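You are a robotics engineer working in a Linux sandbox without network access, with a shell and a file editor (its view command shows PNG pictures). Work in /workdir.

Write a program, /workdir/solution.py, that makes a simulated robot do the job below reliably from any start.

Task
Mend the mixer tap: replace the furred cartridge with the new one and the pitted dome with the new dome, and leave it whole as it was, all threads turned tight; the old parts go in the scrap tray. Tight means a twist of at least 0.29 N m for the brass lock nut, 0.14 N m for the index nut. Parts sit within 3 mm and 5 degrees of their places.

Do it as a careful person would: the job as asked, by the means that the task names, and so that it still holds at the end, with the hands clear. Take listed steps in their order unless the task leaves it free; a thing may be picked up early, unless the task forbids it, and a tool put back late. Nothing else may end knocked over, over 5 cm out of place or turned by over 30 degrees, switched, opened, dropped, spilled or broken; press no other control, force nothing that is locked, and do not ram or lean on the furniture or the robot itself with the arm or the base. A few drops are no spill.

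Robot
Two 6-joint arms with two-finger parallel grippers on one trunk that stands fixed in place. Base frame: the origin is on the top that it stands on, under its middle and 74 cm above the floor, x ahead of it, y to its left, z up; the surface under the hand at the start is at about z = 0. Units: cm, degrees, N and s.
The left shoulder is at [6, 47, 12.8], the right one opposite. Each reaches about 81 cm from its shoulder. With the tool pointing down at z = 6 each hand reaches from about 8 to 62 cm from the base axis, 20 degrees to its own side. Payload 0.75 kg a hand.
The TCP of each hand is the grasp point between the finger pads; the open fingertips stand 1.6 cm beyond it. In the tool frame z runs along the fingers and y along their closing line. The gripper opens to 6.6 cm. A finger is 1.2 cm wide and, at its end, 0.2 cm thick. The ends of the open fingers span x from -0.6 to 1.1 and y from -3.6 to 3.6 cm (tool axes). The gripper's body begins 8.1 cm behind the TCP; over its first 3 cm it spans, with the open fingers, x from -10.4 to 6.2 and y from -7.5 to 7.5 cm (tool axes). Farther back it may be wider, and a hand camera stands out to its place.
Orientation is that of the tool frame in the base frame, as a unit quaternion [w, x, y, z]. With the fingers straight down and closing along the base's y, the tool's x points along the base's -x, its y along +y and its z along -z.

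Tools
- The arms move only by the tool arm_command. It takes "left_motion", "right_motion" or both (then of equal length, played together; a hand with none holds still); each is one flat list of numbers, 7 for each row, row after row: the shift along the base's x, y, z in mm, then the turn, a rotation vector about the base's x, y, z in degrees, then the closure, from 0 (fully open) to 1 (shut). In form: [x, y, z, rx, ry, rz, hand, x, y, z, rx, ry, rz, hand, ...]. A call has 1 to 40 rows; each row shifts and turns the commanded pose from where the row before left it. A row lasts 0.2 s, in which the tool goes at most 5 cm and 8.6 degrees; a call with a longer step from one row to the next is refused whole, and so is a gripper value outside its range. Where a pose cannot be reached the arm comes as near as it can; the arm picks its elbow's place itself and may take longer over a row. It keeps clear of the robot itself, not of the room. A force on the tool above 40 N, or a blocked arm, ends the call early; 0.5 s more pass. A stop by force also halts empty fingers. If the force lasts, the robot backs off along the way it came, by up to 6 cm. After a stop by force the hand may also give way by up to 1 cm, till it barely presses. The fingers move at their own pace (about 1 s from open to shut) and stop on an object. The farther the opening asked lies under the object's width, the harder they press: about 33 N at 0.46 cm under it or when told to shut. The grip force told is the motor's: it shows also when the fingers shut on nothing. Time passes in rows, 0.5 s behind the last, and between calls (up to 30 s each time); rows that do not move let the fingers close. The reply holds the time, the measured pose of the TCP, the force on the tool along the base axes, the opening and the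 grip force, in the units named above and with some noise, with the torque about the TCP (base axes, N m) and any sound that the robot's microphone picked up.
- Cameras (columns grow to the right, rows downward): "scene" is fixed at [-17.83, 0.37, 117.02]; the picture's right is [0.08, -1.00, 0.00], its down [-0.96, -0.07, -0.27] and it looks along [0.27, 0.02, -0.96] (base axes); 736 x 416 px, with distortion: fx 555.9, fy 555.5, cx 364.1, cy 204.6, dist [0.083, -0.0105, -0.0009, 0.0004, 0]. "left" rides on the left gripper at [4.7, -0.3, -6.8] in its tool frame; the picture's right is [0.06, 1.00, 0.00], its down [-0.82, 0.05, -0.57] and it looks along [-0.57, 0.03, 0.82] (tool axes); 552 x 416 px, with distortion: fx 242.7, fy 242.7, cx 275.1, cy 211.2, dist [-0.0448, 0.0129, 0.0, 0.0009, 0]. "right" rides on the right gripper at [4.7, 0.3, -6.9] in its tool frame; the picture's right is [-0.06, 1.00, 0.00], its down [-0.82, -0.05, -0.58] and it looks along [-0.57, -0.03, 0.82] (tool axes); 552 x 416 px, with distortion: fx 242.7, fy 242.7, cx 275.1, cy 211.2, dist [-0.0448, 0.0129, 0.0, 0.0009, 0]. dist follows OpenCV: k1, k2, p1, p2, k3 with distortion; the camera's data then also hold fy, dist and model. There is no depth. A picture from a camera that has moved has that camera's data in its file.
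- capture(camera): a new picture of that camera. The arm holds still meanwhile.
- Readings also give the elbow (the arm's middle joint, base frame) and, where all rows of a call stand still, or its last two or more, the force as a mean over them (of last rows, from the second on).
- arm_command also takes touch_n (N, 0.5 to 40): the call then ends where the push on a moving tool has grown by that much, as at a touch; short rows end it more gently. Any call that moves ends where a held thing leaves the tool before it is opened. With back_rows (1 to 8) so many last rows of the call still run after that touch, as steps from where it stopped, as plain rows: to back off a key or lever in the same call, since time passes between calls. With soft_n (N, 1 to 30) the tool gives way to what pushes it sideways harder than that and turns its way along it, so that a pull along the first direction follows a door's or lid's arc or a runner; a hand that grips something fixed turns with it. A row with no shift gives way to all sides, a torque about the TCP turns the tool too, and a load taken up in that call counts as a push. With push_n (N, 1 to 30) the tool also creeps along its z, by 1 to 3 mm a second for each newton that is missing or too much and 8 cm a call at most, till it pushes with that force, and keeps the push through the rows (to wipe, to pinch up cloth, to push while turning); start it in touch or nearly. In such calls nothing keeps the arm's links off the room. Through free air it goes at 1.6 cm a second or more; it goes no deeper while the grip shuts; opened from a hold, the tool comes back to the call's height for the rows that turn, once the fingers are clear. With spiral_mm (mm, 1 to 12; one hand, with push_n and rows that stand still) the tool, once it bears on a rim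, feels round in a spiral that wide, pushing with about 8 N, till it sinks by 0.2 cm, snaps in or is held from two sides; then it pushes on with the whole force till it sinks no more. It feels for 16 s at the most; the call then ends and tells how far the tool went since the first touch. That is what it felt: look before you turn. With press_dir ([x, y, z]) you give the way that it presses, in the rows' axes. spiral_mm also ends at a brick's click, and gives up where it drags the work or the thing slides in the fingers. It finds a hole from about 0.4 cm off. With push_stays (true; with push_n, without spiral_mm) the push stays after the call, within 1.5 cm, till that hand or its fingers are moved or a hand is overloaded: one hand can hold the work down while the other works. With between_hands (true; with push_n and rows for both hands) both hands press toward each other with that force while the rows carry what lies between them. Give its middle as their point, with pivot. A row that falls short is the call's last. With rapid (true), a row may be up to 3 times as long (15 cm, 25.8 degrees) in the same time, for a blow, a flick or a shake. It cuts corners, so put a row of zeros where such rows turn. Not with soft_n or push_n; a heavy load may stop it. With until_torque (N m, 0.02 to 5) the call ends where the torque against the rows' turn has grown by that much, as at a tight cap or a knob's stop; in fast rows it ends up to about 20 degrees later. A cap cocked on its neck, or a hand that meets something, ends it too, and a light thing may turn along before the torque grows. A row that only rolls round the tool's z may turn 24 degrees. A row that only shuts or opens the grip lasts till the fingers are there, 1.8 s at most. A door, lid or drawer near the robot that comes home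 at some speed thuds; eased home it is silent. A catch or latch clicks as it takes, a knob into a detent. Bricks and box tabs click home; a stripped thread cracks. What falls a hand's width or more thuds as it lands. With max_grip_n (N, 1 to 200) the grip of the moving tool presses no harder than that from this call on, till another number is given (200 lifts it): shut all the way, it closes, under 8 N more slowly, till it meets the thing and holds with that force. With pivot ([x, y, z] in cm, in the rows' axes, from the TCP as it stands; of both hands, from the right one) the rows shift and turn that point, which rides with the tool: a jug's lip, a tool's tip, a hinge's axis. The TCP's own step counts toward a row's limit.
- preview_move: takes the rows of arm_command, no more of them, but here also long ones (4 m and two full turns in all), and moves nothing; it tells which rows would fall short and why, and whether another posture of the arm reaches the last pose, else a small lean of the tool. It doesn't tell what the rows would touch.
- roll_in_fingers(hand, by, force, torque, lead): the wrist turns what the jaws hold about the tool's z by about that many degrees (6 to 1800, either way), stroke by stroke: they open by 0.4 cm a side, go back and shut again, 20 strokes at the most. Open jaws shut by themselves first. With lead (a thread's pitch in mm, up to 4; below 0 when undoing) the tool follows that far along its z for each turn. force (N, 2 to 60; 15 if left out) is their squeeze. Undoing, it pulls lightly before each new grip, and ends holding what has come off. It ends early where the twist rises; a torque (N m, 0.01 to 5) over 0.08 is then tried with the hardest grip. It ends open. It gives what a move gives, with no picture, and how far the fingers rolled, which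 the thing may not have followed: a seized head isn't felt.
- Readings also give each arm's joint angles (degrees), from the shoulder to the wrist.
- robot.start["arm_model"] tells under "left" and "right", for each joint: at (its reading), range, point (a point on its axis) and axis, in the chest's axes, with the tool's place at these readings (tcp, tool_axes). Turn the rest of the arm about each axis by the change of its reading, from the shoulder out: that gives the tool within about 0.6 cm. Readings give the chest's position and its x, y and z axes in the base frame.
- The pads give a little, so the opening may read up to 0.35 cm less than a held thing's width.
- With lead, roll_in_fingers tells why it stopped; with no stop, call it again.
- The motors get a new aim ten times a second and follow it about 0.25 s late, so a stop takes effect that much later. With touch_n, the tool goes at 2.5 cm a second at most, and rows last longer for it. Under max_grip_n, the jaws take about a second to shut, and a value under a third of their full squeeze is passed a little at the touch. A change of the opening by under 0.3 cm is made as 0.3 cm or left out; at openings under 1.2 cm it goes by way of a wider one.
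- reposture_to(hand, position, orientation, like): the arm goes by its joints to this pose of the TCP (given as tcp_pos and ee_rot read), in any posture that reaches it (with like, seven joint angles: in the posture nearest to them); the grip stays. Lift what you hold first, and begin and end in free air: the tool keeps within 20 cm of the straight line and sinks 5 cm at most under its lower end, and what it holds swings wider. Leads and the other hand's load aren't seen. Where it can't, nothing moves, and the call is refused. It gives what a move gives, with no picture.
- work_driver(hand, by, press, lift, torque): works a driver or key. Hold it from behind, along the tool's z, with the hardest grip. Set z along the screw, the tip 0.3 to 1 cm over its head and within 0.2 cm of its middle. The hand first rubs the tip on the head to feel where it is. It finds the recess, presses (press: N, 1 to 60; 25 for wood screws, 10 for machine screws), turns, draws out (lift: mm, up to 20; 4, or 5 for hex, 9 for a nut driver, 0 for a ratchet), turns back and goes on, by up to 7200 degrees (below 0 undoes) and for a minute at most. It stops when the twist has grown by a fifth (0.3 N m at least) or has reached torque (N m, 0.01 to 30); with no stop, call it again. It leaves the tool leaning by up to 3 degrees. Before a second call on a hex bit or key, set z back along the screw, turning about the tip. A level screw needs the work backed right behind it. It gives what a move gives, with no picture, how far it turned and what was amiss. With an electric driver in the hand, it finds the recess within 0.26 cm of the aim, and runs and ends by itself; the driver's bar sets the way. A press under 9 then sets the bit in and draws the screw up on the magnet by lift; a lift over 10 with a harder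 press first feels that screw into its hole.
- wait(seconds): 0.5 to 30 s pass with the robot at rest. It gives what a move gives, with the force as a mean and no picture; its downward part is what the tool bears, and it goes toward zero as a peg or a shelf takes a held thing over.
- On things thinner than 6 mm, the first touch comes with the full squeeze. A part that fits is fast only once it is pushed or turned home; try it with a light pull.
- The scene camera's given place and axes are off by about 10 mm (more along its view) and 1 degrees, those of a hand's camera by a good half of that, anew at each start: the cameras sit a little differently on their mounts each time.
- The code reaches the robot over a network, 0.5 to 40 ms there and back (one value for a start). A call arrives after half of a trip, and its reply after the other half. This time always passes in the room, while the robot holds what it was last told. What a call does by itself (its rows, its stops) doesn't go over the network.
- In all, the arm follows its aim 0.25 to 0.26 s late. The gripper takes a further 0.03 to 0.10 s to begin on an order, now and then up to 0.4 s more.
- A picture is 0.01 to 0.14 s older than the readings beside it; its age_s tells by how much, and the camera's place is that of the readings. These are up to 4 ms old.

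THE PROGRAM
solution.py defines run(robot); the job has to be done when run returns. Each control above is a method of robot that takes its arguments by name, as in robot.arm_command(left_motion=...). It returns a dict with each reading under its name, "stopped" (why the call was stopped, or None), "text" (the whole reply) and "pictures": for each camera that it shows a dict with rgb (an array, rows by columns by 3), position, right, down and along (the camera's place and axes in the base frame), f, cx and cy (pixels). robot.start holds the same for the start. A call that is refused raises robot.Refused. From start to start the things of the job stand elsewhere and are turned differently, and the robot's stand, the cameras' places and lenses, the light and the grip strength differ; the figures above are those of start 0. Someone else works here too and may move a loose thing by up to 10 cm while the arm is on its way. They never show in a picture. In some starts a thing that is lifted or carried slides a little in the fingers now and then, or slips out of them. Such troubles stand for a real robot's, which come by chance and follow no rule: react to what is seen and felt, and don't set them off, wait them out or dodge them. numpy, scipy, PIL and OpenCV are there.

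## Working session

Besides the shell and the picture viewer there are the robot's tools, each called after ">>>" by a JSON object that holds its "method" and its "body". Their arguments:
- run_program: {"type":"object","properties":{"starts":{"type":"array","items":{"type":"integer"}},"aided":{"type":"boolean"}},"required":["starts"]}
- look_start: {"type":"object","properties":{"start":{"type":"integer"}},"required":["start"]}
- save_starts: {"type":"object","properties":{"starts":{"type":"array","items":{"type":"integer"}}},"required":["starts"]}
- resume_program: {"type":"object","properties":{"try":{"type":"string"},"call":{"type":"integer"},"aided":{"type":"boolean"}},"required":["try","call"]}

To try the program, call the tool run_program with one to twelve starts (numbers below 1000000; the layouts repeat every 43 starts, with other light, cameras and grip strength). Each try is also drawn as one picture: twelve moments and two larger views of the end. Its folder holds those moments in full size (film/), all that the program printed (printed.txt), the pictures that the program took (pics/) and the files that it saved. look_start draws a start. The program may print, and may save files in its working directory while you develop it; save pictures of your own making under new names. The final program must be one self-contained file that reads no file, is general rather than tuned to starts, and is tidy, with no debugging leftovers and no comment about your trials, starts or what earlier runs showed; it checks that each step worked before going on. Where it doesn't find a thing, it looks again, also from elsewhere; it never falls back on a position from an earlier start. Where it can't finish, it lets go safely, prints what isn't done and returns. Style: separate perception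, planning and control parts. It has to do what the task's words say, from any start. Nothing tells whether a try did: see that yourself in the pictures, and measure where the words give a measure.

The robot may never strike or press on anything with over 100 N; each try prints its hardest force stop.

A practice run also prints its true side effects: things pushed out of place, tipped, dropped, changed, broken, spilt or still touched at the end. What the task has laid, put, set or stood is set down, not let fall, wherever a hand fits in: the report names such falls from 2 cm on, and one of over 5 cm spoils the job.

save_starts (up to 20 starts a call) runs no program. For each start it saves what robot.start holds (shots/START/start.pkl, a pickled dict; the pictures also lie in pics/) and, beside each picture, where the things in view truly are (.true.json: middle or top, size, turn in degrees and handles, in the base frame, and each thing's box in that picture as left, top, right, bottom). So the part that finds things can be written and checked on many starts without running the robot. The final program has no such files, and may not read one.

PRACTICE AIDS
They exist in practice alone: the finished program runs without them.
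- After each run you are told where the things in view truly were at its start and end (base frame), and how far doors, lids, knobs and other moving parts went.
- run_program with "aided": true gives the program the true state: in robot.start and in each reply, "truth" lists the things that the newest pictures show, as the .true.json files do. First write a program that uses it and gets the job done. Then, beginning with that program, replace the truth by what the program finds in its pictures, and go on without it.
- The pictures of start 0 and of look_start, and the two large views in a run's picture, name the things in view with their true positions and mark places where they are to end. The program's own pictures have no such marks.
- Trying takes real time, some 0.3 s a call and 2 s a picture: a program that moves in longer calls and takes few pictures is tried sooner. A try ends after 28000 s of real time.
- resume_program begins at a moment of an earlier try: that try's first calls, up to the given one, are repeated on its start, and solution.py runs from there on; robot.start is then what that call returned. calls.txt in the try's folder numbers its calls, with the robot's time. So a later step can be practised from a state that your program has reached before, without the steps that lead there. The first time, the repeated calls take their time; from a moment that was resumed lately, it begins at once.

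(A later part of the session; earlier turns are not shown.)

View /workdir/dev/view/b.png

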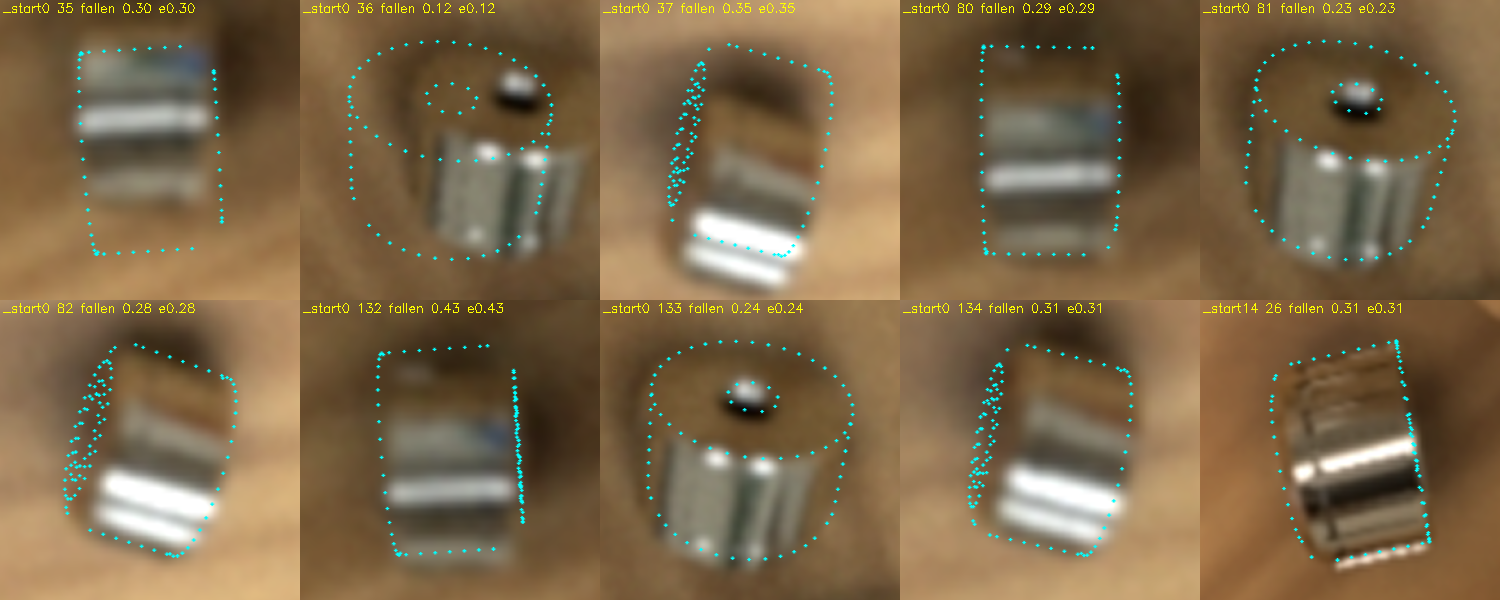

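```bash
cd /workdir/dev && ls && wc -l p*.py x_dev.py && cat p0_geometry.py && cat p2_plan.py
```

```text
G
L
M
__pycache__
base.py
cam.py
dev.sh
e34.py
e36.py
e39.py
e40.py
e41.py
e42.py
e43.py
e44.py
ed.py
fing.py
kin.py
lay.py
lib.py
lv.py
mk.sh
mont.py
p0_geometry.py
p1_see.py
p2_plan.py
p3_arm.py
p4_hand.py
p5_job.py
pv.py
pz.py
rl.py
see.py
study.py
summ.py
t1.py
t10.py
t11.py
t2.py
t3.py
t4.py
t5.py
t6.py
t7.out
t7.py
t8.py
t9.py
view
x_dev.py
x_early.py
x_p.py
x_probe.py
x_q.py
x_run.py
   250 p0_geometry.py
   575 p1_see.py
   327 p2_plan.py
   233 p3_arm.py
   397 p4_hand.py
   414 p5_job.py
    18 pv.py
    14 pz.py
   188 x_dev.py
  2416 total
"""Mend the mixer tap: new cartridge, new dome, threads tight, old parts in the scrap tray.

Lengths are in cm and angles in degrees. The file has four parts: geometry, perception,
planning and control; the job itself is at the end.
"""
import itertools
from collections import namedtuple

import cv2
import numpy as np
from scipy.optimize import least_squares
from scipy.spatial import cKDTree
from scipy.spatial.transform import Rotation


class Trouble(Exception):
    """A step did not work."""


# ======================================================================================
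# Geometry
# ======================================================================================

UP = np.array([0.0, 0.0, 1.0])
FINGERS_DOWN = np.diag([-1.0, 1.0, -1.0])
MAX_OPENING = 6.6


def turn(rotvec):
    """Rotation matrix of a rotation vector in degrees."""
    return cv2.Rodrigues(np.radians(np.asarray(rotvec, float)))[0]


def rotvec_of(matrix):
    return Rotation.from_matrix(matrix).as_rotvec(degrees=True)


def unit(vector):
    return vector / np.linalg.norm(vector, axis=-1, keepdims=True)


def wrap(angle):
    return (angle + 180.0) % 360.0 - 180.0


def heading(vector):
    return float(np.degrees(np.arctan2(vector[1], vector[0])))


def level(angle):
    """Level unit vector with this heading."""
    return np.array([np.cos(np.radians(angle)), np.sin(np.radians(angle)), 0.0])


def at_height(point, z):
    return np.array([point[0], point[1], z], float)


def nearest_rotation(matrix):
    u, _, vt = np.linalg.svd(matrix)
    return u @ vt


class Pose(namedtuple("Pose", "p R")):
    """A frame: its origin and its axes (columns)."""

    def __matmul__(self, other):
        return Pose(self.p + self.R @ other.p, self.R @ other.R)

    def inverse(self):
        return Pose(-self.R.T @ self.p, self.R.T)

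    def to_world(self, points):
        return np.asarray(points, float) @ self.R.T + self.p

    def to_local(self, points):
        return (np.asarray(points, float) - self.p) @ self.R

    def shifted(self, shift):
        return Pose(self.p + shift, self.R)


def hand_pose(point, yaw, pitch=0.0):
    """Fingers down, the camera looking toward `yaw`; `pitch` swings the fingers that way."""
    return Pose(np.array(point, float), turn(UP * yaw) @ turn([0, -pitch, 0]) @ FINGERS_DOWN)


def leans(pose):
    """Whether a part at this pose is clearly off the upright."""
    return pose.R[2, 2] < np.cos(np.radians(5.0))


def yaw_of(pose):
    return heading(pose.R[:, 1]) - 90.0


class Chain:
    """Kinematics of one arm, from the robot's own description; both arms count their angles alike."""

    JOINTS = [0, 1, 3, 4, 5, 6]
    STRAIGHT_ELBOW, BENT_ELBOW, STRAIGHT_WRIST = 14.0, 26.0, 12.0

    def __init__(self, start, side):
        self.side = side
        model = start["arm_model"][side]
        chest = np.array(start["chest position"], float)
        mirror = np.sign(model["axis"][0][2])
        self.signs = np.array([mirror, 1, 1, mirror, 1, mirror])
        self.zero = np.array(model["at"])[self.JOINTS] * self.signs
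        self.limits = np.sort(np.array(model["range"])[self.JOINTS] * self.signs[:, None])
        self.points = np.array(model["point"])[self.JOINTS] + chest
        self.axes = unit(np.array(model["axis"])[self.JOINTS]) * self.signs[:, None]
        across = unit(np.cross(self.axes[5], model["tool_axes"][0]))
        tcp = self.points[5] + self.axes[5] * (self.axes[5] @ (model["tcp"] + chest - self.points[5]))
        self.tool = Pose(tcp, np.c_[np.cross(across, self.axes[5]), across, self.axes[5]])
        self.shoulder = self.points[1]

    def links(self, q):
        """The tool's pose, and a point on and the direction of each joint's axis."""
        frame, points, axes = Pose(np.zeros(3), np.eye(3)), [], []
        for point, axis, angle in zip(self.points, self.axes, q - self.zero):
            points.append(frame.to_world(point))
            axes.append(frame.R @ axis)
            rotation = turn(axis * angle)
            frame = frame @ Pose(point - rotation @ point, rotation)
        return frame @ self.tool, np.array(points), np.array(axes)

    def forward(self, q):
        return self.links(q)[0]

    def inverse(self, goal, seed):
        """Joint angles near `seed` that put the tool at `goal`, or None."""
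        q, lever = np.array(seed, float), 20.0
        for _ in range(40):
            pose, points, axes = self.links(q)
            error = np.r_[goal.p - pose.p, np.radians(rotvec_of(goal.R @ pose.R.T)) * lever]
            if np.linalg.norm(error) < 1e-3:
                return q
            jacobian = np.r_[np.cross(axes, pose.p - points).T, axes.T * lever]
            step = np.degrees(np.linalg.solve(jacobian.T @ jacobian + 0.05 * np.eye(6), jacobian.T @ error))
            q += step * min(1.0, 20.0 / np.abs(step).max())
        return None

    def joints_in(self, reply):
        """The joint readings of a reply, refined by its finer reading of the tool's place."""
        q = np.array(reply[self.side + "_joint angles"])[self.JOINTS] * self.signs
        pose, points, axes = self.links(q)
        jacobian = np.radians(np.cross(axes, pose.p - points).T)
        gap = np.array(reply[self.side + "_tcp_pos"]) - pose.p
        return q + jacobian.T @ np.linalg.solve(jacobian @ jacobian.T + 0.02 * np.eye(3), gap)


class Lens:
    def __init__(self, picture):
        self.matrix = np.array([[picture["f"], 0, picture["cx"]],
                                [0, picture.get("fy", picture["f"]), picture["cy"]], [0, 0, 1.0]])
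        self.dist = np.array(picture.get("dist", np.zeros(5)), float)
        self.f = float(picture["f"])

    def project(self, points):
        """Pixels of points given in the camera's frame."""
        depth = np.maximum(points[..., 2], 0.3)
        x, y = points[..., 0] / depth, points[..., 1] / depth
        k1, k2, p1, p2, k3 = self.dist
        r2 = np.minimum(x * x + y * y, 3.0)
        gain = 1 + r2 * (k1 + r2 * (k2 + r2 * k3))
        u = x * gain + 2 * p1 * x * y + p2 * (r2 + 2 * x * x)
        v = y * gain + p1 * (r2 + 2 * y * y) + 2 * p2 * x * y
        return np.stack([u * self.matrix[0, 0] + self.matrix[0, 2], v * self.matrix[1, 1] + self.matrix[1, 2]], -1)

    def rays(self, pixels):
        flat = cv2.undistortPoints(np.array(pixels, float).reshape(-1, 1, 2), self.matrix, self.dist).reshape(-1, 2)
        return np.c_[flat, np.ones(len(flat))]


def given_pose(picture):
    axes = np.array([picture["right"], picture["down"], picture["along"]], float).T
    return Pose(np.array(picture["position"], float), nearest_rotation(axes))


class ArmModel:
    """An arm with the errors of its joint readings and of its camera's mount put right."""

    def __init__(self, start, side):
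        self.chain = Chain(start, side)
        picture = start["pictures"][side]
        self.lens = Lens(picture)
        self.given_mount = self.chain.forward(self.chain.joints_in(start)).inverse() @ given_pose(picture)
        self.errors = np.zeros(12)

    @property
    def offsets(self):
        return self.errors[:6]

    def mount(self, errors=None):
        errors = self.errors if errors is None else errors
        return Pose(self.given_mount.p + errors[6:9], self.given_mount.R @ turn(errors[9:12]))

    def tool(self, q, errors=None):
        return self.chain.forward(q + (self.errors if errors is None else errors)[:6])

    def camera(self, q, errors=None):
        return self.tool(q, errors) @ self.mount(errors)

    def allows(self, q):
        low, high = self.chain.limits.T
        bent = q[2] >= Chain.STRAIGHT_ELBOW and q[4] >= Chain.STRAIGHT_WRIST
        return bent and bool(np.all((q > low + 2) & (q < high - 1.5)))

    def joints_for(self, goal):
        """The joint readings at which the tool is at `goal`, or None."""
        swing = heading(goal.p - self.chain.shoulder)
        q = self.chain.inverse(goal, [swing, 15, 75, 0, 85, wrap(swing - yaw_of(goal))])
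        if q is None:
            return None
        q = wrap(q - self.offsets)
        return q if self.allows(q) else None

    def reaching(self, pose, bend=0.0):
        """`pose` with the fingers swung outward as far as it takes to reach it, or None.

        If that can be done, the elbow is to be bent by at least `bend` there."""
        axis = level(heading(pose.p - self.chain.shoulder) - 90)
        reached = None
        for lean in range(0, 51, 5):
            option = Pose(pose.p, turn(axis * lean) @ pose.R)
            q = self.joints_for(option)
            if q is not None and q[2] >= bend:
                return option
            if q is not None:
                reached = reached or option
        return reached

    def line(self, q, goal, step):
        """Joint readings along the straight way from `q` to `goal`, or None."""
        end = self.joints_for(goal)
        if end is None:
            return None
        first, last = (self.tool(np.r_[joints[:5], 0.0]) for joints in (q, end))
        swing = rotvec_of(last.R @ first.R.T)
        count = int(max(np.linalg.norm(last.p - first.p) / step, (np.linalg.norm(swing) + abs(end[5] - q[5])) / 7.5)) + 1
        path, seed = [], np.r_[q[:5], 0.0] + self.offsets
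        for share in np.arange(1, count + 1) / count:
            seed = self.chain.inverse(Pose(first.p + (last.p - first.p) * share, turn(swing * share) @ first.R), seed)
            if seed is None:
                return None
            path.append(np.r_[(seed - self.offsets)[:5], q[5] + (end[5] - q[5]) * share])
        low, high = self.chain.limits.T
        smooth = np.abs(np.diff([q, *path, end], axis=0)).max() < 30
        return path if smooth and np.all((low < path) & (path < high)) else None


# ======================================================================================
# Planning
# ======================================================================================

Grasp = namedtuple("Grasp", "pose room cost")

Thread = namedtuple("Thread", "pitch turns tight")
THREADS = {LOCK_NUT: Thread(0.15, 3.0, 0.29), INDEX_NUT: Thread(0.08, 4.5, 0.14)}

# How a part goes onto the tap: the height at which its foot would catch if it were off centre,
# the height below which it may be let go, and the push that it may take to get there.
Fitting = namedtuple("Fitting", "entry deep force")
FITTINGS = {NEW_CARTRIDGE: Fitting(13.9, 13.65, 22.0), LOCK_NUT: Fitting(15.9, 13.85, 4.0),
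            NEW_DOME: Fitting(16.3, 13.3, 5.0), LEVER: Fitting(20.6, 17.7, 10.0), INDEX_NUT: Fitting(20.6, 20.4, 2.0)}

# Pitches of the hand at a fallen part: those from which it can tip the part up, and those that only move it.
TIPPING, MOVING = (50, -40), (0, -1, 20, -20)
LEVER_LENGTH = 9.4

# Where the fingertips press on a push fit: the height of a face above its foot, and their opening.
Push = namedtuple("Push", "face opening")
PUSHES = {NEW_CARTRIDGE: Push(5.2, 2.75), LEVER: Push(2.4, 1.8)}


def column(centre, radius, top, bottom=0.0):
    """Points on the wall of an upright cylinder."""
    ring = np.array([level(a) for a in np.arange(0, 360, min(60.0, 40.0 / radius))]) * radius
    return np.vstack([ring + at_height(centre, z) for z in np.arange(top, bottom, -1.0)])


def slab(pose, xs, ys, top):
    """Points that fill the upper part of a block."""
    sides = [np.linspace(low, high, int(high - low) + 2) for low, high in (xs, ys)]
    return pose.to_world(list(itertools.product(*sides, np.arange(top, max(0, top - 4), -1.5))))


def surface(shape, pose):
    bars = [np.linspace(first, last, 10) for first, last in shape.bars]
    walls = [column((0, 0), r, z, z - 0.1) for r, z, _ in shape.walls[::3]]
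    return pose.to_world(np.vstack([ring[::3] for ring, _, _ in shape.rings] + walls + bars + [UP * shape.face]))


class Bench:
    """What is known of the work place: the tap, the parts, and where the top is bare."""

    TALL, LOW = 29.0, 3.0
    MOST_PROUD = 3.5

    def __init__(self):
        self.tap, self.tray, self.lever_heading = None, None, None
        self.mounted = [OLD_CARTRIDGE, LOCK_NUT, OLD_DOME, LEVER, INDEX_NUT]
        self.proud = 0.0  # how far the topmost part stands above its seat
        self.loose, self.fallen = {}, set()  # a fallen part may lie any way up
        self.cells = np.stack(np.meshgrid(np.arange(-14.0, 80), np.arange(-72.0, 48), [0.0], indexing="ij"), -1)[:, :, 0]
        self.seen, self.bare, self.white = (np.zeros(self.cells.shape[:2], bool) for _ in range(3))
        self.taken_spots = []

    def note(self, view):
        near = np.linalg.norm(self.cells - view.camera.p, axis=2) < 3.2 * view.camera.p[2]
        self.seen |= near & (view.sees(self.cells) > 0.9)
        self.bare |= near & (view.shows("wood", self.cells) > 0.6)
        self.white |= near & (view.shows("white", self.cells) > 0.5)

    def seat(self, part, axis=None):
        return standing(at_height(self.tap.p if axis is None else axis, part.seat), self.lever_heading)

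    def put_on(self, part, foot):
        self.mounted.append(part)
        self.proud = float(np.clip(foot - part.seat, 0.0, self.MOST_PROUD))

    def take_off(self, part):
        self.mounted.remove(part)
        self.proud = 0.0

    def lose(self, part, point):
        self.loose[part] = standing(self.ground(point))
        self.fallen.add(part)

    @property
    def top(self):
        tops = [part.seat + part.shape.height + (1.0 if part is LEVER else 0.0) for part in self.mounted]
        return max([TAP_BODY.height] + tops) + self.proud

    def fixtures(self):
        spout = self.tap @ standing((0, 0, 0), SPOUT_HEADING)
        pole = [column(MAST_PLACE - [0.36 * (z - 8), 0, 0], 2.3, z, z - 1) for z in range(11, 50)]
        return np.vstack([
            slab(self.tap, BOARD_HALF[0] * np.array([-1, 1]), BOARD_HALF[1] * np.array([-1, 1]), BOARD_HEIGHT),
            slab(self.tap, (4.5, 12), (-4.5, 4.5), 1.5), slab(spout, (0, 12.3), (-1.7, 1.7), 11.0), surface(TAP_BODY, self.tap),
            column(MAST_PLACE, 5.1, 4.2), column(MAST_PLACE, 4.4, 6.5, 4), column(MAST_PLACE, 3.3, 10.5, 6), *pole])

    def things(self, without=None):
        points = [self.fixtures()]
        points += [surface(part.shape, self.seat(part)) for part in self.mounted if part is not without]
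        points += [surface(part.shape, pose) for part, pose in self.loose.items() if part is not without]
        if self.tray is not None:
            side = np.linspace(-TRAY_HALF, TRAY_HALF, 18)
            points += [(self.tray @ standing((0, 0, 0), yaw)).to_world([(TRAY_HALF, y, TRAY_RIM) for y in side])
                       for yaw in (0, 90, 180, 270)]
        return np.vstack(points)

    def clutter(self):
        """Points on whatever else covers the top: large white things count as tall, the rest as low."""
        known = cKDTree(self.things()[:, :2]).query(self.cells[..., :2])[0] < 2.2
        covered = (self.seen & ~self.bare & ~known & ~self.in_tray(self.cells)).astype(np.uint8)
        white = cv2.morphologyEx(covered * self.white, cv2.MORPH_CLOSE, np.ones((5, 5), np.uint8))
        tall = cv2.morphologyEx(white, cv2.MORPH_OPEN, np.ones((7, 7), np.uint8))
        rim = (tall > 0) & (cv2.erode(tall, None, borderValue=1) == 0)
        low = cv2.morphologyEx(covered, cv2.MORPH_OPEN, np.ones((2, 2), np.uint8))
        return np.vstack([self.cells[low > 0] + UP * self.LOW,
                          *[self.cells[rim] + UP * z for z in np.arange(self.TALL, 2, -2.0)],
                          self.cells[::2, ::2][tall[::2, ::2] > 0] + UP * self.TALL])

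    def obstacles(self, without=None):
        return np.vstack([self.things(without), self.clutter()]) if self.tap else np.zeros((0, 3))

    def hazards(self, spot):
        """The obstacles for a hand that comes low over an unknown thing: any clutter near it may be tall."""
        clutter = self.clutter()
        near = clutter[np.linalg.norm((clutter - spot)[:, :2], axis=1) < 15]
        return np.vstack([self.obstacles(), *[near + UP * z for z in range(3, 16, 3)]])

    def in_tray(self, points, margin=0.0):
        if self.tray is None:
            return np.zeros(np.shape(points)[:-1], bool)
        return np.abs(self.tray.to_local(points)[..., :2]).max(-1) < TRAY_HALF - margin

    def ground(self, point):
        """The point of the top, or of the tray's floor, below this one."""
        return at_height(point, TRAY_FLOOR if self.in_tray(point) else 0.0)

    def room_for(self, part, points):
        """How far these points lie, seen from above, from anything but this part."""
        return cKDTree(self.obstacles(part)[:, :2]).query(points[..., :2])[0]

    def vacant(self, part, middle):
        """The cells of the top and of the tray around `middle` on which nothing but this part is known to be."""
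        cells = self.cells[self.bare | self.in_tray(self.cells)]
        return cells[(self.room_for(part, cells) > 1.2) & (np.linalg.norm(cells - middle, axis=1) < 20)]

    def parking_spot(self, part, shoulder):
        """A roomy bare spot within easy reach, as the pose that the part is to have there."""
        points = np.vstack([self.obstacles(part), self.cells[~self.bare], *self.taken_spots])
        heights = np.minimum(points[:, 2], 12.0)
        trees = [(cKDTree(points[heights >= z][:, :2]), 0.3 * z) for z in (0, 4, 10)]
        spots = self.cells[self.bare]
        reach = np.linalg.norm((spots - shoulder)[:, :2], axis=1)
        inboard = (spots[:, 0] > shoulder[0]) & (np.abs(spots[:, 1]) < abs(shoulder[1]) + 10)
        spots = spots[(reach > 25) & (reach < 45) & inboard & ~self.in_tray(spots)]
        options = []
        for turned in (40, -40, 80, -80) if len(part.shape.bars) else (0,):
            yaws = np.arctan2(*(spots - shoulder).T[1::-1]) + np.radians(turned)
            ends = spots + np.c_[np.cos(yaws), np.sin(yaws), 0 * yaws] * (6.0 if len(part.shape.bars) else 0.0)
            room = np.min([tree.query(places[:, :2])[0] - extra for tree, extra in trees for places in (spots, ends)], 0)
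            merit = np.minimum(room, 9.0) - 0.06 * np.linalg.norm(spots - self.tap.p, axis=1) - 0.005 * abs(turned)
            options += [(merit[k], room[k], spots[k], np.degrees(yaws[k])) for k in np.argsort(merit)[-1:]]
        _, room, spot, yaw = max(options, key=lambda option: option[0], default=(0, 0, None, 0))
        return standing(spot, yaw) if room > part.shape.radius + 1.5 else None

    def tray_spot(self, part):
        """The corner of the tray that is farthest from what lies in it."""
        inset = TRAY_HALF - part.shape.radius - 1.3
        corners = self.tray.to_world([(x, y, TRAY_FLOOR) for x in (inset, -inset) for y in (inset, -inset)])
        others = [pose.p for other, pose in self.loose.items() if other is not part and self.in_tray(pose.p)]
        return max(corners, key=lambda corner: np.linalg.norm(corner - (others or [self.tap.p]), axis=1).min())


def clearance(model, q, opening, obstacles):
    """The least distance from the hand and the arm at these joint readings to the obstacles and the top."""
    tool, joints, _ = model.chain.links(q + model.offsets)
    half = opening / 2
    boxes = np.array([[-0.6, 1.1, half, half + 0.6, 0.6, 1.6], [-1.1, 1.4, half, half + 1.3, -1.0, 0.6],
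                      [-1.9, 2.0, half, half + 2.3, -3.2, -1.0], [-2.9, 2.9, half, half + 2.7, -7.8, -3.2],
                      [-2.5, 2.5, 0, 7.6, -11.0, -7.7], [3.0, 6.3, 0, 1.4, -10.5, -7.0],
                      [-11.5, -3.0, 0, 2.7, -14.5, -9.3], [-3.6, 3.6, 0, 3.6, -24.0, -8.5]])
    local = tool.to_local(obstacles)
    local = local[np.abs(local + [0, 0, 10]).max(1) < 18]
    local[:, 1] = np.abs(local[:, 1])
    outside = np.maximum(boxes[:, None, 0::2] - local, local - boxes[:, None, 1::2])
    room = (np.linalg.norm(np.maximum(outside, 0), axis=2) + np.minimum(outside.max(2), 0)).min(initial=10.0)
    body = [corner for x0, x1, _, y, z0, z1 in boxes[4:] for corner in itertools.product((x0, x1), (-y, y), (z0, z1))]
    room = min(room, tool.to_world(body)[:, 2].min())
    high = obstacles[obstacles[:, 2] > 8]
    for first, last in ((joints[1], joints[2]), (joints[2], joints[4])):
        share = np.clip((high - first) @ (last - first) / np.sum((last - first) ** 2), 0, 1)
        room = min(room, np.linalg.norm(high - first - share[:, None] * (last - first), axis=1).min(initial=14.0) - 4.0)
    return room


def choose_grasp(model, obstacles, poses, opening, rise):
    """The roomiest, plainest of these poses of the hand from which it can rise by so much; or None."""
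    def fuss(pose):
        slant = np.degrees(np.arccos(min(-pose.R[2, 2], 1.0)))
        return 0.025 * slant + 0.002 * abs(wrap(yaw_of(pose) - heading(pose.p - model.chain.shoulder)))

    best = None
    for pose in sorted(poses, key=fuss):
        if best and best.cost < fuss(pose) - 2.5:
            break
        q = model.joints_for(pose)
        if q is None or abs(q[5]) > 165 or model.joints_for(pose.shifted(UP * rise)) is None:
            continue
        room = clearance(model, q, opening, obstacles)
        cost = fuss(pose) - min(room, 2.5) + 2 * max(0.0, 1.2 - room)
        if best is None or cost < best.cost:
            best = Grasp(pose, room, cost)
    return best


def fallen_grasp(model, obstacles, part, place, pitches):
    """A free pose of the hand, at one of these pitches, on a part that lies on its side or upside down; or None.

    Fingers that slant toward the part's foot can tip it up by a quarter turn."""
    axis = place.R[:, 2]
    contact = place.to_world(UP * (part.grip - 1.0))
    contact[2] = max(contact[2], 1.25)
    yaws = [heading(-axis)] if abs(axis[2]) < 0.5 else [heading(place.R[:, 0])] if part is LEVER else range(0, 360, 15)
    poses = [hand_pose(contact, yaw + (180 if pitch < 0 else 0), pitch) @ Pose(np.array([-0.25, 0, -1]), np.eye(3))
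             for yaw in yaws for pitch in pitches]
    grasp = choose_grasp(model, obstacles, poses, part.opening, 5.0)
    return grasp.pose if grasp and grasp.room > 0.2 else None


def tipping_grasps(model, obstacles, part, place):
    """The poses of the hand that it takes to tip the part up where it lies: for the lever two, else one; or None."""
    if part is not LEVER:
        grasps = [fallen_grasp(model, obstacles, part, place, TIPPING)]
    elif cKDTree(obstacles[obstacles[:, 2] > 4, :2]).query(surface(part.shape, place)[:, :2])[0].min() > 5:
        grasps = [fallen_grasp(model, obstacles, part, place, [pitch]) for pitch in TIPPING]
    else:
        return None
    return grasps if all(grasps) else None


def lever_swing(place, last):
    """Poses of the hand, ending near `last`, that swing the lever's hub down to `place` about the tip of its bar."""
    along = level(heading(place.R[:, 0]))
    hub = at_height(place.to_world(UP * (LEVER.grip - 1.0)), 1.4)
    poses = []
    for slope in np.arange(66.0, 10.0, -2.5):
        flatter = turn(np.cross(along, UP) * max(slope - 30.0, 0.0) * 0.45)
        moved = at_height(hub, 0) + LEVER_LENGTH * (along * (1 - np.cos(np.radians(slope))) + UP * np.sin(np.radians(slope)))
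        poses.append(Pose(moved + flatter @ (last.p - hub), flatter @ last.R))
    return poses


def upright_pitch(hold):
    """The pitch of the hand at which a part that it holds this way stands upright."""
    return float(np.degrees(np.arctan2(-hold.R[0, 2], -hold.R[2, 2])))


def resting_poses(part, hold, spot, yaws):
    """Poses of a held part on `spot`, as nearly upright as the hand can bring it."""
    tip = min((0, 90, -90, 180), key=lambda angle: max(abs(wrap(upright_pitch(hold) + angle - 7)), 55))
    return [resting(part.shape, spot, turn(UP * (yaw + tip)) @ turn(-hold.R[1] * tip)) for yaw in yaws]


def leaning_grasp(model, part, place):
    """A grasp of a leaning part whose fingers close square to its axis, along a line as level as can be."""
    contact = place.to_world(UP * (part.grip - 1.0))
    angles = range(55, 126, 5) if part is LEVER else range(0, 180, 5)
    across = min((place.R @ level(angle) for angle in angles), key=lambda line: abs(line[2]))
    for share, closing in itertools.product((1.0, 0.5, 0.0), (across, -across)):
        down = -share * place.R[:, 2] - (1 - share) * UP
        down = unit(down - closing * (down @ closing))
        grasp = Pose(contact - down, np.c_[np.cross(closing, down), closing, down])
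        if all(model.joints_for(grasp.shifted(UP * rise)) is not None for rise in (0.0, 3.0)):
            return grasp
    raise Trouble(f"the fingers can't get at the {part.name}")


def viewpoint(model, obstacles, target, yaw, slant, height, aside):
    """A free pose at this height or above whose camera sees `target` over the fingers, `aside` cm off the middle."""
    sides = sorted({aside, -aside}, key=lambda side: np.linalg.norm(target + level(yaw + 90) * side - model.chain.shoulder))
    pitches = sorted(range(0, 46, 5), key=lambda pitch: abs(pitch - slant))
    for extra, pitch, side in itertools.product((0, 5, 10, 15), pitches, sides):
        pose = hand_pose(at_height(target, height + extra), yaw, pitch)
        camera = (pose @ model.mount()).p
        ahead = (camera[2] - target[2]) * np.tan(np.radians(pitch + 13)) - (pose.p - camera) @ level(yaw)
        pose = pose.shifted(level(yaw + 90) * side - level(yaw) * ahead)
        q = model.joints_for(pose)
        if q is not None and np.linalg.norm((pose.p - model.chain.shoulder)[:2]) > 14 \
                and clearance(model, q, MAX_OPENING, obstacles) > 2:
            return pose
    return None


def survey_poses(model):
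    """High poses whose pictures cover the top around the arm: first the far part, then the near one."""
    shoulder = at_height(model.chain.shoulder, 0)
    inward = -np.sign(shoulder[1])
    stations = [(30, 30, 35), (30, 60, 35), (30, 90, 35), (30, 95, 0), (30, 60, 0), (18, 70, 0), (18, 25, 0),
                (30, 25, 0), (30, -10, 0)]
    return [hand_pose(shoulder + level(inward * swing) * reach + UP * 35, inward * swing, pitch)
            for reach, swing, pitch in stations]


def rest_pose(model):
    return hand_pose(at_height(model.chain.shoulder, 36) + level(0) * 24, 0)


def crossing(model, q, goal, height, opening, obstacles):
    """The two poses above the start and the goal between which the hand crosses, as low as is safe; or None."""
    start, best = model.tool(q), (-np.inf, None)
    for extra in (0, 4, 8, 12):
        z = max(height + extra, min(start.p[2], 36.0), goal.p[2])
        vias = [model.reaching(Pose(at_height(pose.p, z), pose.R)) for pose in (start, goal)]
        path = model.line(model.joints_for(vias[0]), vias[1], 2.5) if all(vias) else None
        if path is not None:
            room = min(clearance(model, joints, opening, obstacles) for joints in path) if len(obstacles) else 10.0
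            if room > best[0] + 0.3:
                best = (room, vias)
            if room > 1.2:
                break
    return best[1]


def route(model, q, goal, *conditions):
    """The poses to pass on the way to `goal`: straight across, or else by way of the rest pose; or None."""
    vias = crossing(model, q, goal, *conditions)
    if vias:
        return vias
    first = crossing(model, q, rest_pose(model), *conditions)
    second = first and crossing(model, model.joints_for(first[1]), goal, *conditions)
    return second and first + second
```

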